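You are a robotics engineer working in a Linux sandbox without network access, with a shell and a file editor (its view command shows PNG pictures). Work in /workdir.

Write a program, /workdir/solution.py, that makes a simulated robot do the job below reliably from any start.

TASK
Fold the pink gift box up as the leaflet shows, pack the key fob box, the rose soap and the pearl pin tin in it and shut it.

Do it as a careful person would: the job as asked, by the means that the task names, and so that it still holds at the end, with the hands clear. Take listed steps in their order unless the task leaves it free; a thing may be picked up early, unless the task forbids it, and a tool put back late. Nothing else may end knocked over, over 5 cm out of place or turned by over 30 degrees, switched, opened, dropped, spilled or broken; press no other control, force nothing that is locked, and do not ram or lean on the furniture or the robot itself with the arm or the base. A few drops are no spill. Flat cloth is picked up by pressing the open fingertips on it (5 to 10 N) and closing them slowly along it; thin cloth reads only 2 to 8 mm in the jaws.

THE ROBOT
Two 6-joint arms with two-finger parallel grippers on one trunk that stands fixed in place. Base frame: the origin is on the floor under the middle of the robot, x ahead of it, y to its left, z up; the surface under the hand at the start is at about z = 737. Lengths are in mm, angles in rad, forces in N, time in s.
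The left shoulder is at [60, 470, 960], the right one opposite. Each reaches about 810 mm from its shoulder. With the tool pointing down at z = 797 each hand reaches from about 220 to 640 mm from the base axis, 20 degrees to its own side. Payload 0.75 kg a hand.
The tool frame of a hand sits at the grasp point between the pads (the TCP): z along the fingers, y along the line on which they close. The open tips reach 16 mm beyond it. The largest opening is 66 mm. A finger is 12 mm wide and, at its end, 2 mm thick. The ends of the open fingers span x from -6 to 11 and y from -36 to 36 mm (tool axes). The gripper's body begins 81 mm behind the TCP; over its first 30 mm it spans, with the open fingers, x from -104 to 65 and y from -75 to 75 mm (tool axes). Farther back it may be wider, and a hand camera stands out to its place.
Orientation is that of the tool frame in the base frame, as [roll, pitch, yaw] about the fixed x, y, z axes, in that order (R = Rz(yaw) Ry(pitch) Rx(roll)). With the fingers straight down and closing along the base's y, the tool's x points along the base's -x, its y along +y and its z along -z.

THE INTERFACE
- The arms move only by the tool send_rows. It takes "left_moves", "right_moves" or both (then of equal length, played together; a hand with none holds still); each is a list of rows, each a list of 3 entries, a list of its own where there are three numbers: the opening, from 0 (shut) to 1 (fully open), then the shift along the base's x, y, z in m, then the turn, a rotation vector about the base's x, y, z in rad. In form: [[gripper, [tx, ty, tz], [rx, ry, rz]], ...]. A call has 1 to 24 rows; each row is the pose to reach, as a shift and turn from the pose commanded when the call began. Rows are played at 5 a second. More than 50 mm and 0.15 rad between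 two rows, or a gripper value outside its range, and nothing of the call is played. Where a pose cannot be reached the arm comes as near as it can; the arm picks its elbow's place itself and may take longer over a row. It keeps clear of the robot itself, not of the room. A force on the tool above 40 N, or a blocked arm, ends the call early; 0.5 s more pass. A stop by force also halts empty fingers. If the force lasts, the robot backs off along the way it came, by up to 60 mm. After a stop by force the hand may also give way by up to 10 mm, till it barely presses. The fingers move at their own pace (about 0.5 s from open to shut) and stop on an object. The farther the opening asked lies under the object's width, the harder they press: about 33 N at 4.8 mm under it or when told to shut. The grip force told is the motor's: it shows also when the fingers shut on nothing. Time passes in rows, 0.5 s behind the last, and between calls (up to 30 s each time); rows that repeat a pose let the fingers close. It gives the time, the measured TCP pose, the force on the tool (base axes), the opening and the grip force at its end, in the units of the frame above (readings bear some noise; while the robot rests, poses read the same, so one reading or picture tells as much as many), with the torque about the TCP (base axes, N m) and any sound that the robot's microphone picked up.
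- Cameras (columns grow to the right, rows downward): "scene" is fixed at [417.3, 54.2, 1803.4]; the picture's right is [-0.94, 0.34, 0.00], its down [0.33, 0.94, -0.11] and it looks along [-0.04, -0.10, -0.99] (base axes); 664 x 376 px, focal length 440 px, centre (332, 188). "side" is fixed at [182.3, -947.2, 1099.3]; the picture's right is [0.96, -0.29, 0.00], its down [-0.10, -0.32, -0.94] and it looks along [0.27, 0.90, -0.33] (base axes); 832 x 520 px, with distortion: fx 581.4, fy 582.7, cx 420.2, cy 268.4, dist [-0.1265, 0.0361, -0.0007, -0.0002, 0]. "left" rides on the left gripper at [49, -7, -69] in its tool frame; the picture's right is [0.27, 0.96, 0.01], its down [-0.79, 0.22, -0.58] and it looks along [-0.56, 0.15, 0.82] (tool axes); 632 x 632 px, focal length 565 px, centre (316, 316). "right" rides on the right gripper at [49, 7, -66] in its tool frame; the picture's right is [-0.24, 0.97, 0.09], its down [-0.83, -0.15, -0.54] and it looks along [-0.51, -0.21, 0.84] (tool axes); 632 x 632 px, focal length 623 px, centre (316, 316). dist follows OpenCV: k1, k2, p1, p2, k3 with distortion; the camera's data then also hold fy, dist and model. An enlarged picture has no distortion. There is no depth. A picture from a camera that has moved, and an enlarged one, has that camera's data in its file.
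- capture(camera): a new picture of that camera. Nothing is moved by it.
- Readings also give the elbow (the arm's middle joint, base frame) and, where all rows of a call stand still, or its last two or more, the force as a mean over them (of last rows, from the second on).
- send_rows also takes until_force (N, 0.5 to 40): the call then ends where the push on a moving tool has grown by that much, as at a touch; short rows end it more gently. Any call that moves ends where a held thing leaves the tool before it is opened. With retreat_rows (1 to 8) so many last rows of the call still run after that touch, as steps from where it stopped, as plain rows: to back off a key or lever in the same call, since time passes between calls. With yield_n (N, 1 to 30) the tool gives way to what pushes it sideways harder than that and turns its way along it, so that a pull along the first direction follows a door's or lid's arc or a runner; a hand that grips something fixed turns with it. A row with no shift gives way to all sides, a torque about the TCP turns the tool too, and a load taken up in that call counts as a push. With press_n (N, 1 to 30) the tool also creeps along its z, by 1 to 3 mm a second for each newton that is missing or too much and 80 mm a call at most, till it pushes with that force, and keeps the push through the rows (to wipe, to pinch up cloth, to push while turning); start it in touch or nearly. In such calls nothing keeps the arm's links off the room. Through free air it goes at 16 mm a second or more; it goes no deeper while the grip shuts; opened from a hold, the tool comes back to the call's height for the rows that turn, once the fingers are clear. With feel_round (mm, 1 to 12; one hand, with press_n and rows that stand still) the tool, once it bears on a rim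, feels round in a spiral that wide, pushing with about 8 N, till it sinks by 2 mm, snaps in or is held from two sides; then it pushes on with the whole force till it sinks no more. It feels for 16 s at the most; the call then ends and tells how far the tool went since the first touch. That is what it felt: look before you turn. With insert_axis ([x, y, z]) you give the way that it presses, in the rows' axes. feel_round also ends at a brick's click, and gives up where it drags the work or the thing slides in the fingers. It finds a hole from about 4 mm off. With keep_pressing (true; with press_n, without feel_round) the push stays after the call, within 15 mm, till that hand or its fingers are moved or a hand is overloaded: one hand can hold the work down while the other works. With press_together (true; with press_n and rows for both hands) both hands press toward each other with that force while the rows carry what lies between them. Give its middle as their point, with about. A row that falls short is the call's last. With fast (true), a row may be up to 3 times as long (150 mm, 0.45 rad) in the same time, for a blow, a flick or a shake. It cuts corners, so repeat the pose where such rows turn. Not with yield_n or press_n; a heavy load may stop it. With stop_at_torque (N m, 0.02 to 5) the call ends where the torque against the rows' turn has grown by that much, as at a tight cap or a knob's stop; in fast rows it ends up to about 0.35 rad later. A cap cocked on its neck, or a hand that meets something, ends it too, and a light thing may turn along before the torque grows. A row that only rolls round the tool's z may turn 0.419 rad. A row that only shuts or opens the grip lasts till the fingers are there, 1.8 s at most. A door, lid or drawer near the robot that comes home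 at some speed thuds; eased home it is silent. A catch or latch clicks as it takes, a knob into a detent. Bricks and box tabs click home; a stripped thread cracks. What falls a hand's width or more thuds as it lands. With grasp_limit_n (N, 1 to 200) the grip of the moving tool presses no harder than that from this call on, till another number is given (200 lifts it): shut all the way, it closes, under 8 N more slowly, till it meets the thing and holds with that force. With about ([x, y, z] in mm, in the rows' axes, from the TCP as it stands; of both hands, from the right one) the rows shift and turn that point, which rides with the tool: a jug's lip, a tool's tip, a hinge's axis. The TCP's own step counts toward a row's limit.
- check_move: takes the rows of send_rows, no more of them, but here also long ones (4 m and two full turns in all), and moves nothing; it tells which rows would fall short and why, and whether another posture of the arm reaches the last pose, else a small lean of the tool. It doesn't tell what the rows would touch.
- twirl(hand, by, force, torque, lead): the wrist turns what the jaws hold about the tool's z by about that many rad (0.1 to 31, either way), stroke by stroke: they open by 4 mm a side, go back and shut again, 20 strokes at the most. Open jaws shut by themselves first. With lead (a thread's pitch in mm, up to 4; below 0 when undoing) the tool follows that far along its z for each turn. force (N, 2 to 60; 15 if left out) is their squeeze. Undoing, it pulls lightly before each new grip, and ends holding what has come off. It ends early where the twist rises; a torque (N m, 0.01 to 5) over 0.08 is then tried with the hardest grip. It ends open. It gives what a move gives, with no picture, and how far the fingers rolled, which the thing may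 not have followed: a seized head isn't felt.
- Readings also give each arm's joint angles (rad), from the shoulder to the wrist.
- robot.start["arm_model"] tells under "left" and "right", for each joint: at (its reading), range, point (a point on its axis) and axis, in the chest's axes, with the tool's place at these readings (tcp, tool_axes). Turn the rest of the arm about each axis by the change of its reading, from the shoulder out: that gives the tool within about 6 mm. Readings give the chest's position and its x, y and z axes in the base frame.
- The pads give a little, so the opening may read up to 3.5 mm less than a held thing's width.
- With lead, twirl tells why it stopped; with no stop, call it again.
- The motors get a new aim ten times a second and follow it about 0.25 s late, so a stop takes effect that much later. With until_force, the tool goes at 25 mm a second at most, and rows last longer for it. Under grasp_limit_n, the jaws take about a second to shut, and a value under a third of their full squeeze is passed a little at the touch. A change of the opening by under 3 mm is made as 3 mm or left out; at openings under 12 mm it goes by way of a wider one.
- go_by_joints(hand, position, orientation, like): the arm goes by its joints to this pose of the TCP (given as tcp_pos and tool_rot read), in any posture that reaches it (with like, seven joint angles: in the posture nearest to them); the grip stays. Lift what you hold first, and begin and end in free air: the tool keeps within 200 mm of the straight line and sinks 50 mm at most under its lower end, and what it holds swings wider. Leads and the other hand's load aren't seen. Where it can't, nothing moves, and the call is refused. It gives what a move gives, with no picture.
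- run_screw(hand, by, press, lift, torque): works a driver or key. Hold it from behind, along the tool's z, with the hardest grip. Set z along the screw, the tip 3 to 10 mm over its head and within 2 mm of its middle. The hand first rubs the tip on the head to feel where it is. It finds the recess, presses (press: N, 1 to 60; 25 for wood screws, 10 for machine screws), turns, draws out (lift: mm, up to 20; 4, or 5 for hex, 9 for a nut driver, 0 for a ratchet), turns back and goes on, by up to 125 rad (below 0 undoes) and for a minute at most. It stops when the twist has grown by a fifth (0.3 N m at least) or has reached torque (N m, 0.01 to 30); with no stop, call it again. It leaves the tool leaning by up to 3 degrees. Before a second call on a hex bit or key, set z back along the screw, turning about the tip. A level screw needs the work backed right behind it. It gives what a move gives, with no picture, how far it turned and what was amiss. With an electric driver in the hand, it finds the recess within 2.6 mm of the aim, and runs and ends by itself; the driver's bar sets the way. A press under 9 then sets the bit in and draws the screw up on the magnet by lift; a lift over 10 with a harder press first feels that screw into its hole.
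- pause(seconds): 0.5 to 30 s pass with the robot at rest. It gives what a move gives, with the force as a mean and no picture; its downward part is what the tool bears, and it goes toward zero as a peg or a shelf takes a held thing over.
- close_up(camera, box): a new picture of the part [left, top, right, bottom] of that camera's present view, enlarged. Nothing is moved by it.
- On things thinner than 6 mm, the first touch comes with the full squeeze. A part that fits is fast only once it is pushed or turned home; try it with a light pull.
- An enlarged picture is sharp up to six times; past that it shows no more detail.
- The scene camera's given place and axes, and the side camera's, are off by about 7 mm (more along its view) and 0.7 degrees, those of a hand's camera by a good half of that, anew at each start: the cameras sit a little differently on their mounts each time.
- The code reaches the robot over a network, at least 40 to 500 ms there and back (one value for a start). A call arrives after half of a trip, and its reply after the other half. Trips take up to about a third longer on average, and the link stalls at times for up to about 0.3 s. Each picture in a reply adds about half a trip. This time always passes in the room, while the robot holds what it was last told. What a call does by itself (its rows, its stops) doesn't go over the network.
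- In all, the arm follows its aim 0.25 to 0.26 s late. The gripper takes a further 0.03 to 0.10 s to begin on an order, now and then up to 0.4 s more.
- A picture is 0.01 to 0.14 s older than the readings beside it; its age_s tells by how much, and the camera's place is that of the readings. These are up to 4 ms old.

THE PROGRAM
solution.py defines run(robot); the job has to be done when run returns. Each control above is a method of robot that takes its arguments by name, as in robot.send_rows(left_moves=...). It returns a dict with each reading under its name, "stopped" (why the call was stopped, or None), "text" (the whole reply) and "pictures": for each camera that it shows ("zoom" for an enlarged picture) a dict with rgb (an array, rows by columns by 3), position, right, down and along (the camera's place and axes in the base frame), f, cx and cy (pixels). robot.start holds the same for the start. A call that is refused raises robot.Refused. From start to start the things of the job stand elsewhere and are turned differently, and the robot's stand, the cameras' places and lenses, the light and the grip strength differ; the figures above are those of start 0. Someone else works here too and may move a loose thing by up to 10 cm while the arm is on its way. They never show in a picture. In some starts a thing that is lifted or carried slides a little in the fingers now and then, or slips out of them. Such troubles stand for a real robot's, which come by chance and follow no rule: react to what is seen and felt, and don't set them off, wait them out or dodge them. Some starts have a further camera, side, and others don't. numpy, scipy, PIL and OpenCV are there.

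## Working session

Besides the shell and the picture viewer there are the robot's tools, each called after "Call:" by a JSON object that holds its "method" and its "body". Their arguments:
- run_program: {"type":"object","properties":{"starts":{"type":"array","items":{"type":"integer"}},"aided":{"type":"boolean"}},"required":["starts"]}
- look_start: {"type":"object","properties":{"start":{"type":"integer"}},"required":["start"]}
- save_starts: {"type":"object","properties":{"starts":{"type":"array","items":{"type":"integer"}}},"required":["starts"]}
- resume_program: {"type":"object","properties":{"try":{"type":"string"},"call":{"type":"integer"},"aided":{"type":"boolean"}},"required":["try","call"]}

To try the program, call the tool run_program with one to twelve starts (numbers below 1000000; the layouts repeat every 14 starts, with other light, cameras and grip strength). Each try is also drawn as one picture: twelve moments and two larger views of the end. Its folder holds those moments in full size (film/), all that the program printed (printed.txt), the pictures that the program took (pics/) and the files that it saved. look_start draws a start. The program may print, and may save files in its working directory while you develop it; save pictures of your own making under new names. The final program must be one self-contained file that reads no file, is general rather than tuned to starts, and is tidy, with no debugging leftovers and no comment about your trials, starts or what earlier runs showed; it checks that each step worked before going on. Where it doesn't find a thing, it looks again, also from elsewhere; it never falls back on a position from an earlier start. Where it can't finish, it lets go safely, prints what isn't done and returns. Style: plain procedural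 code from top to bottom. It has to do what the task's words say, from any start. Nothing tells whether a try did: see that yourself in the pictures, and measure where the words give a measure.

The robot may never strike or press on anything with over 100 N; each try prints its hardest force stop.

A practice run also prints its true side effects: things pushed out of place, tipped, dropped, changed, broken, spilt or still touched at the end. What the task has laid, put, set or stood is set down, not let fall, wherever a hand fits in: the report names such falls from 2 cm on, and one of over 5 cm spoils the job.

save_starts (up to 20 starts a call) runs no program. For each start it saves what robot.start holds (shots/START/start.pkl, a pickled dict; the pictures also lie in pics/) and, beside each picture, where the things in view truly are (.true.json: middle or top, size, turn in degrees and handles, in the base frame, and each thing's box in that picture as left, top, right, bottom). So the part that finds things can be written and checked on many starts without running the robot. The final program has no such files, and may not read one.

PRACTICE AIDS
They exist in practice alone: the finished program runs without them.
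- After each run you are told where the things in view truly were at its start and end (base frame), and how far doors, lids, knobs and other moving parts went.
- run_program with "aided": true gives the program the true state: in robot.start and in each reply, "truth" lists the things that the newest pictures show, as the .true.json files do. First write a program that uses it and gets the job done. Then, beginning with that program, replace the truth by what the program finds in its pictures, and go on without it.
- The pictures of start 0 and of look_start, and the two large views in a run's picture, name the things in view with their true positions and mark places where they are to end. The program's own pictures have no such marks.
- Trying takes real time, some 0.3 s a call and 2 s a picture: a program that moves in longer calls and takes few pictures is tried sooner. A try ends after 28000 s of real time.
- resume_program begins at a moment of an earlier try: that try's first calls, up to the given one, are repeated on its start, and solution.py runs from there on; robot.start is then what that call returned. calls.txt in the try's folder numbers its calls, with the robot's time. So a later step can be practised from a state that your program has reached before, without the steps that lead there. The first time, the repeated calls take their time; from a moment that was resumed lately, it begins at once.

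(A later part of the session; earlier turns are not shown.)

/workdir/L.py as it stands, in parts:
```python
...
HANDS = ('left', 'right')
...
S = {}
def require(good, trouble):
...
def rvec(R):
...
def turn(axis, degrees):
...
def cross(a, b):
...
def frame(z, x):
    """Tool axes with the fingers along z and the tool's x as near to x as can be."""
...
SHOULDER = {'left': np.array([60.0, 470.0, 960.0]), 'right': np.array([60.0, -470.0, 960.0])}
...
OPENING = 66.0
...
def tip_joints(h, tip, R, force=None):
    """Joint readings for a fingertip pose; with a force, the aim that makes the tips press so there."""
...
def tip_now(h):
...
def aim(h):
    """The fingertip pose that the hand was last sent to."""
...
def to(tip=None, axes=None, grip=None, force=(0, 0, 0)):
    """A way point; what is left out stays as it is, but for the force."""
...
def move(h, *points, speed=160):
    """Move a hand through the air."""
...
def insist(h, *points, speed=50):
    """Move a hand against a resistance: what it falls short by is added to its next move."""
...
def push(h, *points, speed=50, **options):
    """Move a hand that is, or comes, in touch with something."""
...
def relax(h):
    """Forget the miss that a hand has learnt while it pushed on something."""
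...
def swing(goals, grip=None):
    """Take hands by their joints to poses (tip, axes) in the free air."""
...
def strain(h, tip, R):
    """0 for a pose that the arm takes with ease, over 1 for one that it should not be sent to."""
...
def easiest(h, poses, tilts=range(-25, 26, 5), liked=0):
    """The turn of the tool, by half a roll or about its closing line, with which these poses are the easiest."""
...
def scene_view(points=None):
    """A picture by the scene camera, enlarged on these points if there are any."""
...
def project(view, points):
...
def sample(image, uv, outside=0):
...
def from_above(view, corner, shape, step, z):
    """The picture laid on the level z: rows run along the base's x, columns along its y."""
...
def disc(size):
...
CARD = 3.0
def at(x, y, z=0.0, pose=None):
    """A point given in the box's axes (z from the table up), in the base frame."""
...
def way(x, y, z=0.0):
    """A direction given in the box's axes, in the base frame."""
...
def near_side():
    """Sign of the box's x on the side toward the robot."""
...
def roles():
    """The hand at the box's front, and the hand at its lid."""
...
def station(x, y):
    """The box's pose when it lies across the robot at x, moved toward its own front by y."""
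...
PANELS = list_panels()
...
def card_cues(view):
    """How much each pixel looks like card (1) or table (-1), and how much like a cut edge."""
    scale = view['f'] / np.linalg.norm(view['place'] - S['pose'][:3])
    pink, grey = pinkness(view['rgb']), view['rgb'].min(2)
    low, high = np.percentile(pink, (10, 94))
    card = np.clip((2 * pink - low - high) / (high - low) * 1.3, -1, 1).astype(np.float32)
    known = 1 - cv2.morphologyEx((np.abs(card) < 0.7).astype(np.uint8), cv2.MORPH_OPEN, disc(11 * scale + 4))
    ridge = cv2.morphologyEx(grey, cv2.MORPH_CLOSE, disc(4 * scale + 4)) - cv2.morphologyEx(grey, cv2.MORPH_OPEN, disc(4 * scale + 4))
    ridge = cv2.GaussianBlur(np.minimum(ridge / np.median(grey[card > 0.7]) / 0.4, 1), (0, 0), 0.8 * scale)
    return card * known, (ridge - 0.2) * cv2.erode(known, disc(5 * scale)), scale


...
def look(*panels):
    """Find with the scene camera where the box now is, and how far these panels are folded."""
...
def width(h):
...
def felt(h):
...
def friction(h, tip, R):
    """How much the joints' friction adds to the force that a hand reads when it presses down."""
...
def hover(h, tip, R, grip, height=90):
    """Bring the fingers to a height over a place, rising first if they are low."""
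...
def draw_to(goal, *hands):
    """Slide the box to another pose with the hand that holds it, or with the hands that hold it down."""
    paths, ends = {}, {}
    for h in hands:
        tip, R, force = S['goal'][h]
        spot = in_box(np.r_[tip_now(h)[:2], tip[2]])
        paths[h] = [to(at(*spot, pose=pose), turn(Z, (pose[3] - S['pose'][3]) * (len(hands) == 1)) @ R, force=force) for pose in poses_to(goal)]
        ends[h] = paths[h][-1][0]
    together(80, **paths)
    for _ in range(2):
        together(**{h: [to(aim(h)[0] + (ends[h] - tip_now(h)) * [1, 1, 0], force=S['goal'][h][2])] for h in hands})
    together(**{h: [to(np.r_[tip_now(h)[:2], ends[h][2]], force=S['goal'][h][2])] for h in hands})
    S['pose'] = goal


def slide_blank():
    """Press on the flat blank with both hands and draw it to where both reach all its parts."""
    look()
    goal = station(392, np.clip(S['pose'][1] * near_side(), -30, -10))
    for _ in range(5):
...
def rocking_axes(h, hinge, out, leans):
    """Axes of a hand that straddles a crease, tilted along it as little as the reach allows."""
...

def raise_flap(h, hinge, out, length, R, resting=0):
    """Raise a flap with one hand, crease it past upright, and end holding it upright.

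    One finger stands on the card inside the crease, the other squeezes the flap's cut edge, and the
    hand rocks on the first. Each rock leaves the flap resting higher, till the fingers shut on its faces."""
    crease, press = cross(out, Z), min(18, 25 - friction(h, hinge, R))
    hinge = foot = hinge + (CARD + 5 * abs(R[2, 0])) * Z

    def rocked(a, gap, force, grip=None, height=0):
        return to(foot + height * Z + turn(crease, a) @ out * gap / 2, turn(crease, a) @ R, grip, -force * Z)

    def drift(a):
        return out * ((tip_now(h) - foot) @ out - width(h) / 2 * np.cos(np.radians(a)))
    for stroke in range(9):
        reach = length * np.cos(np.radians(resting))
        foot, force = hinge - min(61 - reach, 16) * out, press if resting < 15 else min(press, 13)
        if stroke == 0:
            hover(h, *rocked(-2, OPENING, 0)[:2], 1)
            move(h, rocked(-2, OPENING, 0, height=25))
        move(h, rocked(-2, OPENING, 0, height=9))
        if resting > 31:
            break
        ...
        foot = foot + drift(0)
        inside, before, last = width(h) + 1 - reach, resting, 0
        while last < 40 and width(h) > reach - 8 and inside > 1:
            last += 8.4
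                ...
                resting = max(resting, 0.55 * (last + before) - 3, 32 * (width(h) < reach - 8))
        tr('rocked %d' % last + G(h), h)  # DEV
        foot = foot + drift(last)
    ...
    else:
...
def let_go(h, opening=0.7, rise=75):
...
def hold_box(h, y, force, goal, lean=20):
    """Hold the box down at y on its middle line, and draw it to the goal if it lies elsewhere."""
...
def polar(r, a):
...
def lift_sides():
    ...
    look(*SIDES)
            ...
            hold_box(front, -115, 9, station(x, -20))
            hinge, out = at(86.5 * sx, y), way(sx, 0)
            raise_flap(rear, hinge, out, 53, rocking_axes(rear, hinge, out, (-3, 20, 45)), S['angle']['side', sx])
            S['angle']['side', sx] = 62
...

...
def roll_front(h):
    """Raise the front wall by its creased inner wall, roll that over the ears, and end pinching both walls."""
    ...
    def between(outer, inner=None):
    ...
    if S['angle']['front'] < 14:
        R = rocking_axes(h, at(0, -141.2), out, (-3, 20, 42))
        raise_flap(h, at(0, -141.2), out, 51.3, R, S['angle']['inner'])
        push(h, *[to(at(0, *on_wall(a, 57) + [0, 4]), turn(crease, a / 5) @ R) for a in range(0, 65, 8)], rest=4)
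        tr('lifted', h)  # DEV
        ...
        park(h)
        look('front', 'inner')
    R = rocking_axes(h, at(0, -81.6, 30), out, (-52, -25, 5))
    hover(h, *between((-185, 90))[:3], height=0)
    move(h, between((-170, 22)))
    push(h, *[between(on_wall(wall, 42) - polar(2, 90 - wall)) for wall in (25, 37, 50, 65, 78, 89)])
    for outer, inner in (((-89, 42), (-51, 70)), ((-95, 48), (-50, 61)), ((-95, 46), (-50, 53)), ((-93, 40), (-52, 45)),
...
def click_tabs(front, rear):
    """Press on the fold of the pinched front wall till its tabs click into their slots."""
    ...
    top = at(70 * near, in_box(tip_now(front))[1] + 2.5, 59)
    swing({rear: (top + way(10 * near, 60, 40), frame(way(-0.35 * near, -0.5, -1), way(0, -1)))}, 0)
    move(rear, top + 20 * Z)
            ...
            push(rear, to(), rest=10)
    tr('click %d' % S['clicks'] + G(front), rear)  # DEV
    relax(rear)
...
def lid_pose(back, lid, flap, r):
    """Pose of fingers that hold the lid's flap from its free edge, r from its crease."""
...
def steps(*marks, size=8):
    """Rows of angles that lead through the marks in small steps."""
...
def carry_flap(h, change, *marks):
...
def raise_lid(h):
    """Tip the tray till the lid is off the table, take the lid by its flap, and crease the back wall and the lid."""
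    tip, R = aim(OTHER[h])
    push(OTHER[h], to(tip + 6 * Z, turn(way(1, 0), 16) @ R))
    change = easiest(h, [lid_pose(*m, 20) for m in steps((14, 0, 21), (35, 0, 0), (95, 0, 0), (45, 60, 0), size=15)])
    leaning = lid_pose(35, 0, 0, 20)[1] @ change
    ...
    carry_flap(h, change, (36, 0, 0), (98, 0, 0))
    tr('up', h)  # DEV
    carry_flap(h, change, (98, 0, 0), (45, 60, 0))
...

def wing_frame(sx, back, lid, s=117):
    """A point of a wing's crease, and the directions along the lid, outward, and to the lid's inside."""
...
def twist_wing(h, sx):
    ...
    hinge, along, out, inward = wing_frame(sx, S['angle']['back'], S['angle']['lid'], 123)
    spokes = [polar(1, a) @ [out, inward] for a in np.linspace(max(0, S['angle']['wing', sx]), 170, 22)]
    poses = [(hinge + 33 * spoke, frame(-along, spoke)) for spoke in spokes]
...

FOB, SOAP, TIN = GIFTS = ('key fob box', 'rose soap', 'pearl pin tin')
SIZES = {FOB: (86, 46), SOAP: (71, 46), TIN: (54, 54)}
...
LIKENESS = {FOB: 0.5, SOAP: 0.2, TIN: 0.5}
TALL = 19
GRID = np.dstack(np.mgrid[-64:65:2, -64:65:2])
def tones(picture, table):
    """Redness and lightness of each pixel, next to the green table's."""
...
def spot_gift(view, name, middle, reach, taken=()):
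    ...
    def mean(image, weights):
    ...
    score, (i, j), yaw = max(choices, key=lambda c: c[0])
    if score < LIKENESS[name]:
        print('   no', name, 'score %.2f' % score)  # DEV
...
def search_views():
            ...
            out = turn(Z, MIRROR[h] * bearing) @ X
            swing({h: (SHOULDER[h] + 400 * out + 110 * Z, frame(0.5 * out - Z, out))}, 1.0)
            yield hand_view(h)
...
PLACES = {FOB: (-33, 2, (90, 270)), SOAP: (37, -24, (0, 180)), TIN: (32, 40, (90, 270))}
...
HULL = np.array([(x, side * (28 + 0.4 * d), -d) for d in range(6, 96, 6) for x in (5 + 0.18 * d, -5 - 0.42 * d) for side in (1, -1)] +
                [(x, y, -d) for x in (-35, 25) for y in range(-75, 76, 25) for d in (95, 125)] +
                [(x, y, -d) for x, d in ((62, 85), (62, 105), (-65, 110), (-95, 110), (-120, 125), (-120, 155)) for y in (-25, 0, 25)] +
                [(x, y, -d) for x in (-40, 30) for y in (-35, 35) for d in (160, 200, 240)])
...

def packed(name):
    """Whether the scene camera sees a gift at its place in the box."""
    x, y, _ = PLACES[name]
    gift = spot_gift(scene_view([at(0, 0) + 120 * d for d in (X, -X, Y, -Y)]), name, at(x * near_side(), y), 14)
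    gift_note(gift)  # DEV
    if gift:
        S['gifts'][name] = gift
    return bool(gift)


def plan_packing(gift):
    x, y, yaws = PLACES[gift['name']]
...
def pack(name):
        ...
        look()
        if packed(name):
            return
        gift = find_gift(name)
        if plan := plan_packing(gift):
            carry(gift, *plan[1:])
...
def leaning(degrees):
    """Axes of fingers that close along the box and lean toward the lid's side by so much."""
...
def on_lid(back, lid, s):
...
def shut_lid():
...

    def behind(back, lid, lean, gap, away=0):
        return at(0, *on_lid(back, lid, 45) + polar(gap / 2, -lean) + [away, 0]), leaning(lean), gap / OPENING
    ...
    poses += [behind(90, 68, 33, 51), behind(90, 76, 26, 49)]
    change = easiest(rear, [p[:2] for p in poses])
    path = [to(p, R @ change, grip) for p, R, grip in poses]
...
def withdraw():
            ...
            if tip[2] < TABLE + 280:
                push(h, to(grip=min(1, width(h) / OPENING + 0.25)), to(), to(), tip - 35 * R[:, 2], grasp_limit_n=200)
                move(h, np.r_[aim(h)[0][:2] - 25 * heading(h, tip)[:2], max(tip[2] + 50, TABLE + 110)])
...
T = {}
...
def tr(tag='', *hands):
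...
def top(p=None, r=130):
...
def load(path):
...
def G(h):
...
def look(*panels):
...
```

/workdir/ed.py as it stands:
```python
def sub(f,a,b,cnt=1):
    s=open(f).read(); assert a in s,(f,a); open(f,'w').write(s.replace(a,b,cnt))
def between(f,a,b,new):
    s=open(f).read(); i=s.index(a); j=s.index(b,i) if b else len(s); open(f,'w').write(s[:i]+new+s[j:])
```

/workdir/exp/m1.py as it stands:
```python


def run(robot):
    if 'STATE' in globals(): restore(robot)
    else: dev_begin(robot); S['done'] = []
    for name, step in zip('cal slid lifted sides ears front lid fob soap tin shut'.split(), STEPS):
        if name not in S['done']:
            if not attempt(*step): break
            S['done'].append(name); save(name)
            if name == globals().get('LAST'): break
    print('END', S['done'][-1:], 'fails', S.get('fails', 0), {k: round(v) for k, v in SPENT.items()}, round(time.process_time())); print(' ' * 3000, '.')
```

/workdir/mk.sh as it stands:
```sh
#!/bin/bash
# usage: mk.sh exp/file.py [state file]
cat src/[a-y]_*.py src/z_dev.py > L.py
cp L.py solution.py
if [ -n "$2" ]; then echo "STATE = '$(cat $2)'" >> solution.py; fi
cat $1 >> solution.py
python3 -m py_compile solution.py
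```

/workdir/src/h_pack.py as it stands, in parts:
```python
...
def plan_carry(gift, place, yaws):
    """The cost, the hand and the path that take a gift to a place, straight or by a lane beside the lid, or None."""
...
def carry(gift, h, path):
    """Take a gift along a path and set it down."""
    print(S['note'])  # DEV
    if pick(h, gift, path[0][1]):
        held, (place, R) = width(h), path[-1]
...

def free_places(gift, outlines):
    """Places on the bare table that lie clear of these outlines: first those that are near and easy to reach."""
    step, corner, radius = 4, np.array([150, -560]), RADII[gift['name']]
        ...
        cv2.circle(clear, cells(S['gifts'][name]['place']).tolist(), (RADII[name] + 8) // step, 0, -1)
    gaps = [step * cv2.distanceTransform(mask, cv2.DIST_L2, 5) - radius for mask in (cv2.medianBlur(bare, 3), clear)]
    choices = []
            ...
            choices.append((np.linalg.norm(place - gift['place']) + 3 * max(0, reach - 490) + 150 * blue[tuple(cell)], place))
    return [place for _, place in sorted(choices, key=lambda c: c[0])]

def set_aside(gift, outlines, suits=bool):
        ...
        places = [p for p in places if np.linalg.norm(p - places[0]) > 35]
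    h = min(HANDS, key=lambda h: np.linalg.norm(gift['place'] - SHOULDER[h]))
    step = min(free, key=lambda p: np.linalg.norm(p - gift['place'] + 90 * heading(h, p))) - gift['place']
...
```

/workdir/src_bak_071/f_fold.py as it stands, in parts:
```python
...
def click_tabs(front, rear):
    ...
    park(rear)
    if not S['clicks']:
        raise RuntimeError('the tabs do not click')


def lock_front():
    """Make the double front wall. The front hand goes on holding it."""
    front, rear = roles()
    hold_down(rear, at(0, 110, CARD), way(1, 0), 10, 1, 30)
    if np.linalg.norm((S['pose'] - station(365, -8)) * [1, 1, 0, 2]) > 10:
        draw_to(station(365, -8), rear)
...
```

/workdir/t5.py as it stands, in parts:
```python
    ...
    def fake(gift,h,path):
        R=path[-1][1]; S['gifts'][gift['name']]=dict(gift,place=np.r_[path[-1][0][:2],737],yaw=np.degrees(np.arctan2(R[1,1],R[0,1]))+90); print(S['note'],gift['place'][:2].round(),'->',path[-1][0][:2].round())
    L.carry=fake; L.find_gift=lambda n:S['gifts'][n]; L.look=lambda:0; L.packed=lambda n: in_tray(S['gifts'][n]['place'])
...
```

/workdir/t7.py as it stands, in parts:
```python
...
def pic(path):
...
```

View /workdir/v/a.png

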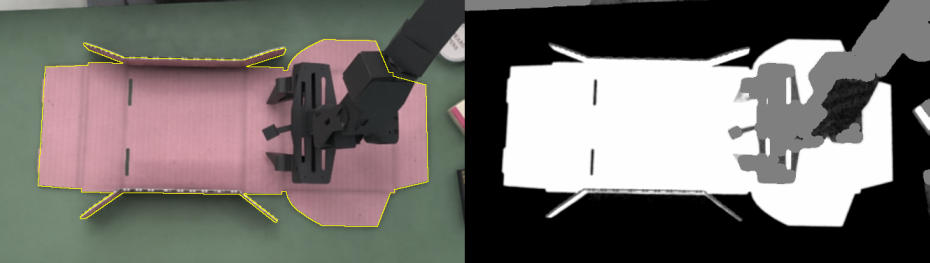

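```bash
cd /workdir && python3 - <<'E'
from ed import *
sub('src/e_track.py',"    known = 1 - cv2.morphologyEx((np.abs(card) < 0.7).astype(np.uint8), cv2.MORPH_OPEN, disc(11 * scale + 4))\n",
"    neither = (np.abs(card) < 0.7) | (view['rgb'].max(2) < 0.47 * S['table'][view['camera']][1])\n    known = 1 - cv2.morphologyEx(np.uint8(neither), cv2.MORPH_OPEN, disc(11 * scale + 4))\n")
f='src/h_gift.py'
sub(f,"swing({h: (SHOULDER[h] + 400 * out + 110 * Z, frame(0.5 * out - Z, out))}, 1.0)","swing({h: (SHOULDER[h] + 270 * out + 90 * Z, frame(-Z, -out))}, 1.0)")
sub(f,"if score < LIKENESS[name]:","if score < LIKENESS[name] * (0.5 if np.max(reach) > 100 else 1):")
f='src/f_fold.py'
sub(f,"def raise_flap(h, hinge, out, length, R, resting=0):","def raise_flap(h, name, hinge, length):")
between(f,"    crease, press = cross(out, Z)","    def rocked(","""    out = way(*PANELS[name][1])
    R = rocking_axes(h, hinge, out, (-3, 20, 44))
    crease, press = cross(out, Z), min(18, 25 - friction(h, hinge, R))
    hinge = foot = hinge + (CARD + 5 * abs(R[2, 0])) * Z

""")
between(f,"        reach = length * np.cos","        foot, force =","""        resting = max(0, S['angle'][name])
        reach = length * np.cos(np.radians(resting))
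""")
between(f,"        inside, before, last =","        tr('rocked","""        inside, last = width(h) + 1 - reach, 0
        while last < 40 and width(h) > reach - 8 and inside > 1:
            last += 8.4
            push(h, *[rocked(a, width(h) - 4, force - a / 12) for a in np.linspace(last - 7, last, 4)], grasp_limit_n=14 + last / 100)
            force -= max(0, felt(h) - 28)
            if width(h) > reach - 8:
                S['angle'][name] = max(resting, 0.55 * (last + resting) - 3)
        if width(h) < reach - 8 and (resting > 20 and last or S['reply'][h + '_grasp_force'] > 3):
            S['angle'][name] = 32
""")
sub(f,"raise_flap(rear, hinge, out, 53, rocking_axes(rear, hinge, out, (-3, 20, 45)), S['angle']['side', sx])","raise_flap(rear, ('side', sx), at(86.5 * sx, y), 53)")
sub(f,"            hinge, out = at(86.5 * sx, y), way(sx, 0)\n","")
sub(f,"""        R = rocking_axes(h, at(0, -141.2), out, (-3, 20, 42))
        raise_flap(h, at(0, -141.2), out, 51.3, R, S['angle']['inner'])
""","""        raise_flap(h, 'inner', at(0, -141.2), 51.3)
""")
sub(f,"turn(crease, a / 5) @ R) for a in range(0, 65, 8)]","turn(crease, 5 + a / 5) @ aim(h)[1]) for a in range(0, 65, 8)]")
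sub(f,"""    hover(h, *between((-185, 90))[:3], height=0)
    move(h, between((-170, 22)))
""","""    hover(h, *between((-205, 90))[:3], height=0)
    move(h, between((-198, 22)))
""")
between(f,"    swing({rear: (top + way(10","    tr('click","""    swing({rear: (top + way(10 * near, 60, 40), frame(way(-0.35 * near, -0.5, -1), way(0.15 * near, -1)))}, 0)
    move(rear, top + 20 * Z)
    move(rear, top + 6 * Z)
    push(front, to(grip=0, force=-3 * Z), rest=4, grasp_limit_n=7)
    insist(rear, top - 3 * Z)
    for _ in range(20):
        if S['clicks'] or felt(rear) > 35 or tip_now(rear)[2] < top[2] - 10:
            break
        insist(rear, np.r_[top[:2], tip_now(rear)[2] - (6 if felt(rear) < 26 else 3.5)])
        if not S['clicks'] and felt(rear) > 18:
            push(rear, to(), rest=10)
        tr('   press' + G(front), rear, front)  # DEV
""")
between(f,"    look('front', 'inner')\n    hold_box(rear, 110",None,"""    if not S['clicks']:
        if S['angle']['front'] > 60:
            S['angle'].update(front=48, top=33, inner=74)
        look('front', 'inner')
        hold_box(rear, 110, 10, station(365, -8), 30)
        roll_front(front)
        let_go(rear, 1)
        click_tabs(front, rear)
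""")
f='src/g_lid.py'
between(f,"    tr('up', h)","def wing_frame","""    for _ in range(2):
        insist(h, lid_pose(98, 0, 0, 25)[0])
    tr('up', h)  # DEV
    relax(h)
    carry_flap(h, change, (98, 0, 0), (48, 18, 0))
    let_go(h, 1, 60)
    S['angle'].update(back=43, lid=13)


""")
sub(f,"(95, 0, 0), (45, 60, 0), size=15","(98, 0, 0), size=15")
sub(f,", and crease the back wall and the lid.",", and pull the back wall upright.")
sub(f,"S['angle']['wing', sx]), 170, 22)","S['angle']['wing', sx]), 180, 22)")
f='src/h_pack.py'
between(f,"def packed(","def plan_packing",'''def packed(name):
    """Whether the scene camera sees something that hides the card at a gift's place in the box."""
    x, y, _ = PLACES[name]
    view = scene_view([at(0, 0) + 120 * d for d in (X, -X, Y, -Y)])
    picture = from_above(view, at(x * near_side(), y)[:2] - 14, (29, 29), 1, S['pose'][2] + TALL)
    print('   packed? %s %.2f' % (name, np.median(tones(picture, S['table']['scene'])[0])))  # DEV
    return np.median(tones(picture, S['table']['scene'])[0]) < 0.45


''')
sub(f,"""        if packed(name):
            return
""","""        if packed(name):
            S['gifts'][name]['place'] = at(PLACES[name][0] * near_side(), PLACES[name][1])
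            return
""")
f='src/i_shut.py'
between(f,"    def behind(","    change = easiest(rear","""    def behind(back, lid, s, lean, gap, away=0):
        return at(0, *on_lid(back, lid, s) + polar(gap / 2, -lean) + [away, 0]), leaning(lean), gap / OPENING
    marks = (back, lid, 26, 50, 20), (72, lid + 10, 33, 48, 45), (89, 45, 42, 42, 62), (90, 65, 45, 35, 52)
    poses = [behind(*marks[0], 45)] + [behind(*row) for row in steps(*marks)] + [behind(90, 68, 45, 33, 51), behind(90, 76, 45, 26, 49)]
""")
sub('src/j_run.py',"to(grip=min(1, width(h) / OPENING + 0.25)), to(), to(), tip - 35 * R[:, 2]","to(grip=1), to(), to(), to(), tip - 45 * R[:, 2]")
E
./mk.sh exp/m1.py; python3 - <<'E'
from L import *
for r in ('072_start11','072_start13','072_start9'):
  load('runs/%s/ears.state'%r); S['pose']=station(372,-8)+[0,0,0,-3*near_side()]; front,rear=roles(); near=near_side()
  Rf=rocking_axes(front, at(0, -81.6, 30), way(0,-1), (-52, -25, 5)); pf=at(0,-78,20)+HULL[-42:]@Rf.T
  for k in (0,.15,.3):
    R=frame(way(-0.35 * near, -0.5, -1), way(k * near, -1)); p=at(70*near,-76,59); pr=p+HULL[-42:]@R.T
    print(r,k,np.degrees(tip_joints(rear,p,R)).round(),'gap %.0f'%np.linalg.norm(pf[:,None]-pr[None],axis=2).min(), (Rf.T@turn(Z,S['pose'][3]))[[0,2]].round(2).tolist())
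E
python3 - <<'E'
from t7 import *
import glob
for r,st in (('072_start5','lid'),('072_start9','lid')):
  load('runs/%s/%s.state'%(r,st))
  for f in sorted(glob.glob('runs/%s/pics/*zoom.png'%r))[-17:-2:2]:
    v=pic(f); print(f[-12:],[round(float(np.median(tones(from_above(v, at(x * near_side(), y)[:2] - 14, (29, 29), 1, S['pose'][2] + TALL),S['table']['scene'])[0])),2) for x,y,_ in PLACES.values()],end=' ')
  print()
E
```

```text
072_start11 0 [ 69.  41.  84. -21.  26. 176.] gap 23 [[1.0, -0.0, 0.09], [0.09, 0.0, -1.0]]
072_start11 0.15 [ 69.  41.  84. -21.  26. 167.] gap 33 [[1.0, -0.0, 0.09], [0.09, 0.0, -1.0]]
072_start11 0.3 [ 69.  41.  84. -21.  26. 159.] gap 42 [[1.0, -0.0, 0.09], [0.09, 0.0, -1.0]]
072_start13 0 [ 68.  41.  85. -19.  28. 174.] gap 16 [[1.0, -0.0, 0.0], [0.0, 0.0, -1.0]]
072_start13 0.15 [ 68.  41.  85. -19.  28. 165.] gap 26 [[1.0, -0.0, 0.0], [0.0, 0.0, -1.0]]
072_start13 0.3 [ 68.  41.  84. -19.  28. 157.] gap 34 [[1.0, -0.0, 0.0], [0.0, 0.0, -1.0]]
072_start9 0 [ 70.  41.  84. -26.  28. 169.] gap 37 [[-1.0, -0.0, 0.09], [-0.09, 0.0, -1.0]]
072_start9 0.15 [ 70.  41.  84. -26.  28. 161.] gap 41 [[-1.0, -0.0, 0.09], [-0.09, 0.0, -1.0]]
072_start9 0.3 [ 70.  41.  84. -26.  28. 153.] gap 42 [[-1.0, -0.0, 0.09], [-0.09, 0.0, -1.0]]
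466_zoom.png [0.53, 0.53, 0.53] 469_zoom.png [0.36, 0.36, 0.36] 483_zoom.png [0.27, 0.53, 0.53] 485_zoom.png [0.27, 0.53, 0.53] 502_zoom.png [0.27, 0.33, 0.53] 504_zoom.png [0.27, 0.34, 0.53] 507_zoom.png [0.36, 0.36, 0.36] 521_zoom.png [0.27, 0.33, 0.29] 
547_zoom.png [0.18, 0.46, 0.46] 550_zoom.png [0.16, 0.16, 0.16] 556_zoom.png [0.42, 0.41, 0.42] 563_zoom.png [0.18, 0.46, 0.46] 566_zoom.png [0.16, 0.16, 0.16] 572_zoom.png [0.42, 0.41, 0.42] 579_zoom.png [0.18, 0.46, 0.46] 582_zoom.png [0.16, 0.16, 0.16] 
```

```bash
cd /workdir && python3 - <<'E'
from ed import *
sub('src/f_fold.py',"way(0.15 * near, -1)","way(0.3 * near, -1)")
between('src/h_pack.py',"    picture = from_above(view, at(x * near_side(), y)","def plan_packing","""    points = at(x * near_side() + GRID[..., 0] / 4, y + GRID[..., 1] / 4, TALL)
    print('   packed? %s %.2f' % (name, sample(card_cues(view)[0], project(view, points)).mean()))  # DEV
    return sample(card_cues(view)[0], project(view, points)).mean() < 0.45


""")
E
./mk.sh exp/m1.py; python3 - <<'E'
from t7 import *
for r,ns in (('072_start5',(466,483,502,521)),('072_start9',(547,))):
  load('runs/%s/lid.state'%r)
  for n in ns:
    v=pic('runs/%s/pics/%d_zoom.png'%(r,n)); print(n,[round(float(sample(card_cues(v)[0], project(v, at(x * near_side() + GRID[..., 0] / 4, y + GRID[..., 1] / 4, TALL))).mean()),2) for x,y,_ in PLACES.values()])
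E
python3 t7.py 072_start9 sides 258; grep -H "SAVED ears\|SAVED tin\|SAVED front" runs/072_*/printed.txt | sed 's/runs.//; s/.printed.txt:SAVED//' | tr '\n' ';'; ./mk.sh exp/m1.py runs/072_start13/ears.state
```

```text
466 [1.0, 1.0, 1.0]
483 [0.0, 1.0, 1.0]
502 [0.0, 0.0, 1.0]
521 [0.0, 0.19, 0.01]
547 [0.0, 1.0, 1.0]
[373.1  21.2 735.5  -3.2] 0.0015218792523096756 [374.   20.2 735.5  -3.3]
072_start11 ears call 288;072_start12 ears call 242;072_start13 ears call 246;072_start2 ears call 228;072_start3 ears call 303;072_start5 ears call 268;072_start5 front call 337;072_start5 tin call 470;072_start7 ears call 280;072_start8 ears call 289;072_start9 ears call 296;072_start9 front call 379;
```

```bash
cd /workdir && sed -i "s/print(' ' \* 3000, '.')/print(' ' * 2100, '.')/" exp/m1.py && ./mk.sh exp/m1.py
```

```text
(no output)
```

View /workdir/runs/072_start7/film.png

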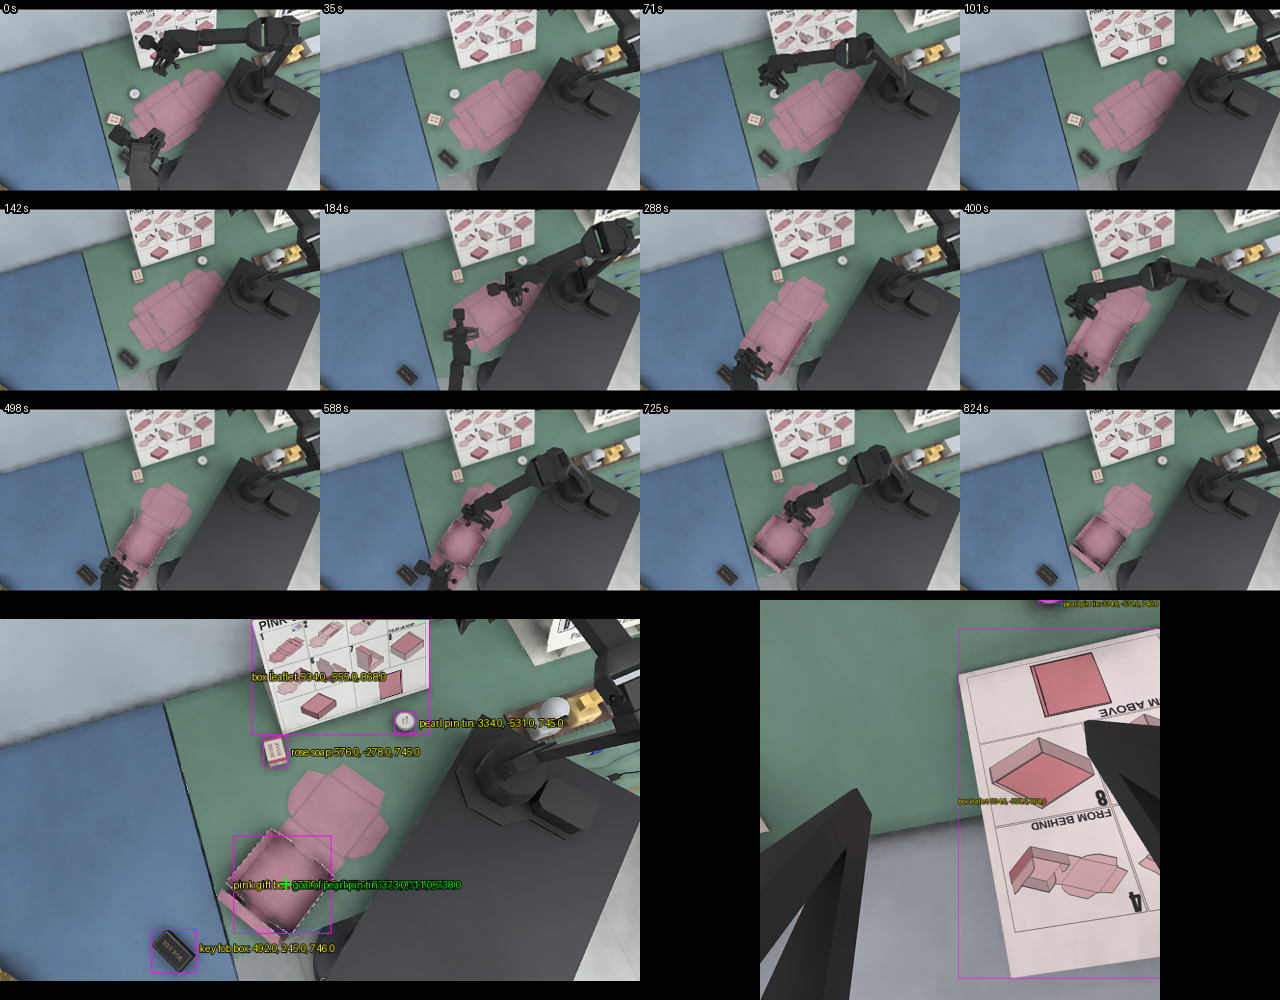

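```bash
cd /workdir && python3 - <<'E'
from ed import *
f='src/h_pack.py'
between(f,"    gaps = [step * cv2.distanceTransform","    return [place for _, place","""    low = 1 - cv2.morphologyEx(np.uint8((light > 0.2) & (red < 0.3)), cv2.MORPH_OPEN, disc(4)) * clear
    gaps = [step * cv2.distanceTransform(mask, cv2.DIST_L2, 5) - radius for mask in (cv2.medianBlur(bare, 3), clear, low | bare)]
    choices = []
    for i, j in 3 * np.argwhere(((gaps[0] > 8) & (gaps[1] > 14))[::3, ::3]):
        place = np.r_[corner + [step * i, step * j], S['pose'][2]]
        reach = min(np.linalg.norm((place - SHOULDER[h])[:2]) for h in HANDS)
        dislike = 3 * max(0, reach - 500) + 6 * max(0, 115 - radius - gaps[2][i, j]) + 150 * blue[i, j]
        if place[0] > 300:
            choices.append((np.linalg.norm(place - gift['place']) + dislike, place))
""")
sub(f,"first those that are near and easy to reach.","first those that are near, easy to reach and in the open.")
E
./mk.sh exp/m1.py; python3 t5.py 7 21 35 0 8 9 11 13 | sed -E 's/ +/ /g; s/\[ /[/g; s/\.([] ])/\1/g; s/plan //; s/key fob box/fob/; s/rose //; s/pearl pin //; s/lane \[[^]]*\] [0-9.]+//; s/ spin -?[0-9]+//' | tr '\n' ';' | sed 's/start/\nstart/g'
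```

```text
start 7; tin right cost 0.28 tilt -10  [529 -186] -> [558 -200]; soap right cost 1.38 tilt 40  [537 -26] -> [318 -560]; fob left cost 0.07 tilt 0  [377 89] -> [498 232]; fob left cost 0.47 tilt -10  [498 232] -> [389 10]; soap right cost 1.06 tilt 0  [318 -560] -> [319 36]; tin right cost 0.40 tilt -10  [558 -200] -> [324 -28]; 1.5s;
start 21; tin right cost 0.28 tilt -10  [529 -186] -> [558 -200]; soap right cost 1.66 tilt -40  [537 -26] -> [594 -56]; fob left cost 0.07 tilt 0  [377 89] -> [498 280]; fob left cost 0.47 tilt -10  [498 280] -> [389 10]; DRAW soap right [-24 -48 0]; strain 0.5377204014570808; soap right cost 1.06 tilt 0  [570 -104] -> [498 -308]; soap right cost 1.06 tilt 0  [498 -308] -> [319 36]; tin right cost 0.40 tilt -10  [558 -200] -> [324 -28]; 6.6s;
start 35; tin right cost 0.28 tilt -10  [529 -186] -> [558 -200]; soap right cost 1.44 tilt -40  [537 -26] -> [594 -68]; fob left cost 0.07 tilt 0  [377 89] -> [498 232]; fob left cost 0.47 tilt -10  [498 232] -> [389 10]; soap right cost 1.02 tilt 0  [594 -68] -> [558 -296]; soap right cost 1.02 tilt 0  [558 -296] -> [319 36]; tin right cost 0.40 tilt -10  [558 -200] -> [324 -28]; 3.6s;
start 0; tin left cost 0.03 tilt 0  [434 153] -> [498 232]; fob left cost 0.32 tilt 10  [333 129] -> [306 292]; fob left cost 0.60 tilt 10  [306 292] -> [389 10]; soap left cost 0.16 tilt 0  [409 252] -> [319 36]; tin left cost 0.37 tilt -10  [498 232] -> [324 -28]; 1.4s;
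start 8; tin left cost 0.94 tilt -20  [529 56] -> [486 208]; soap left cost 0.25 tilt 10  [327 167] -> [318 256]; DRAW fob left [-7 72 0]; strain 0.27235237161132736; fob left cost 1.25 tilt -10  [582 232] -> [389 10]; soap left cost 0.31 tilt 0  [318 256] -> [319 36]; tin left cost 0.36 tilt -10  [486 208] -> [324 -28]; 2.0s;
start 9; fob left cost 0.03 tilt 0  [476 358] -> [510 388]; soap left cost 0.29 tilt 10  [387 352] -> [390 412]; fob left cost 0.49 tilt -10  [510 388] -> [389 14]; soap left cost 0.47 tilt 0  [390 412] -> [319 -12]; tin left cost 0.50 tilt 10  [265 401] -> [324 52]; 0.6s;
start 11; tin left cost 1.97 tilt 40  [547 -18] -> [462 232]; soap left cost 0.26 tilt 10  [275 159] -> [306 256]; fob left cost 0.54 tilt -10  [556 201] -> [389 10]; soap left cost 0.50 tilt 0  [306 256] -> [319 36]; tin left cost 0.36 tilt -10  [462 232] -> [324 -28]; 0.7s;
start 13; soap left cost 0.05 tilt 0  [476 221] -> [474 256]; tin left cost 0.19 tilt 10  [267 47] -> [306 244]; fob left cost 0.93 tilt -10  [577 200] -> [389 10]; soap left cost 0.11 tilt 0  [474 256] -> [319 36]; tin left cost 0.52 tilt -10  [306 244] -> [324 -28]; 1.9s;
```

```bash
cd /workdir && python3 - <<'E'
from ed import *
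f='src/h_pack.py'
sub(f,"def free_places(gift, outlines):","def free_places(gift, outlines, near):")
sub(f,'"""Places on the bare table that lie clear of these outlines: first those that are near, easy to reach and in the open."""','"""The best places on the bare table, clear of these outlines: near a point, easy to reach and in the open."""')
between(f,"        if place[0] > 300:","    h = min(HANDS, key=lambda h: np.linalg.norm(gift['place'] - SHOULDER[h]))","""        if place[0] > 300 and np.linalg.norm(place - gift['place']) > 25:
            choices.append((np.linalg.norm(place[:2] - near[:2]) + dislike, place))
    places = []
    for _, place in sorted(choices, key=lambda c: c[0]):
        if len(places) < 8 and all(np.linalg.norm(place - p) > 30 for p in places):
            places.append(place)
    return places


def plan_aside(gift, places, suits):
    \"\"\"The hand and the path that take a gift to the first of these places where it then suits, or None.\"\"\"
    for place in places:
        if plan := plan_carry(gift, place, gift['yaw'] + np.arange(0, 360, 30)):
            _, h, path = plan
            if suits(dict(gift, place=place, yaw=gift['yaw'] + np.degrees(rvec(path[-1][1] @ path[0][1].T)[2]))):
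                return h, path
    return None


def set_aside(gift, outlines, suits=bool):
    \"\"\"Take a gift to a free place that suits, or to where the other hand can take it there.

    One that no hand can grip is drawn nearer by its top. The box lies in the first of the outlines now.\"\"\"
    free = free_places(gift, outlines, gift['place'])
    require(free, 'there is no room to set the %s aside' % gift['name'])
    plan = plan_aside(gift, free, suits)
    plan = plan or plan_aside(gift, free_places(gift, outlines[:1], (400, 0)), lambda moved: plan_aside(moved, free[:2], suits))
    if plan:
        return carry(gift, *plan)
""")
sub(f,"    print(S['note'])  # DEV\n","    print('   carry', gift['name'], h, path[0][0][:2].round(), path[-1][0][:2].round(), 'tilt %.0f strain %.2f' % (np.degrees(np.arcsin(path[0][1][2, 0])), max(strain(h, *p) for p in path)))  # DEV\n")
s=open(f).read(); s='\n'.join(l for l in s.split('\n') if "S['note']" not in l); open(f,'w').write(s)
sub('t5.py',"print(S['note'],","print(gift['name'],h,'%.2f'%max(strain(h,*p) for p in path),")
E
./mk.sh exp/m1.py; python3 t5.py 7 21 35 3 8 22 9 11 12 26 | sed -E 's/ +/ /g; s/\[ /[/g; s/\.([] ])/\1/g; s/key fob box/fob/; s/rose //; s/pearl pin //' | tr '\n' ';' | sed 's/start/\nstart/g'
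```

```text
start 7;tin right 0.17 [529 -186] -> [558 -200];soap right 0.38 [537 -26] -> [318 -560];fob left 0.00 [377 89] -> [498 232];fob left 0.26 [498 232] -> [389 10];soap right 0.79 [318 -560] -> [319 36];tin right 0.80 [558 -200] -> [324 -28]; 1.6s;
start 21;tin right 0.17 [529 -186] -> [558 -200];soap right 0.35 [537 -26] -> [486 16];soap left 0.77 [486 16] -> [498 268];fob left 0.00 [377 89] -> [474 388];fob left 0.21 [474 388] -> [389 10];soap left 0.00 [498 268] -> [319 36];tin right 0.80 [558 -200] -> [324 -28]; 1.8s;
start 35;tin right 0.17 [529 -186] -> [558 -200];soap right 0.77 [537 -26] -> [498 88];soap left 0.79 [498 88] -> [498 232];fob left 0.00 [377 89] -> [426 328];fob left 0.21 [426 328] -> [389 10];soap left 0.00 [498 232] -> [319 36];tin right 0.80 [558 -200] -> [324 -28]; 1.8s;
start 3;fob left 0.21 [388 256] -> [389 10];soap left 0.09 [569 128] -> [462 220];soap left 0.00 [462 220] -> [319 36];tin left 0.22 [581 265] -> [324 -28]; 0.3s;
start 8;tin left 0.41 [529 56] -> [486 208];soap left 0.00 [327 167] -> [318 256]; DRAW fob left [-91 180 0]; strain 0.27235237161132736;fob left 0.26 [539 258] -> [389 10];soap left 0.09 [318 256] -> [319 36];tin left 0.22 [486 208] -> [324 -28]; 0.9s;
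start 22;tin left 0.41 [529 56] -> [486 208];soap left 0.00 [327 167] -> [402 256]; DRAW fob left [-79 144 0]; strain 0.27235237161132736;fob left 0.26 [536 256] -> [389 10];soap left 0.00 [402 256] -> [319 36];tin left 0.22 [486 208] -> [324 -28]; 0.9s;
start 9;fob left 0.00 [476 358] -> [510 388];soap left 0.00 [387 352] -> [390 412];fob left 0.78 [510 388] -> [389 14];soap left 0.79 [390 412] -> [319 -12];tin left 0.80 [265 401] -> [324 52]; 0.6s;
start 11;tin left 0.71 [547 -18] -> [462 232];soap left 0.00 [275 159] -> [306 256];fob left 0.30 [556 201] -> [389 10];soap left 0.13 [306 256] -> [319 36];tin left 0.22 [462 232] -> [324 -28]; 0.7s;
start 12;fob left 0.21 [408 305] -> [389 10];soap left 0.00 [515 251] -> [319 36];tin left 0.97 [687 258] -> [324 -28]; 0.1s;
start 26;fob left 0.21 [408 305] -> [389 10];soap left 0.00 [515 251] -> [319 36];tin left 0.97 [687 258] -> [324 -28]; 0.1s;
```

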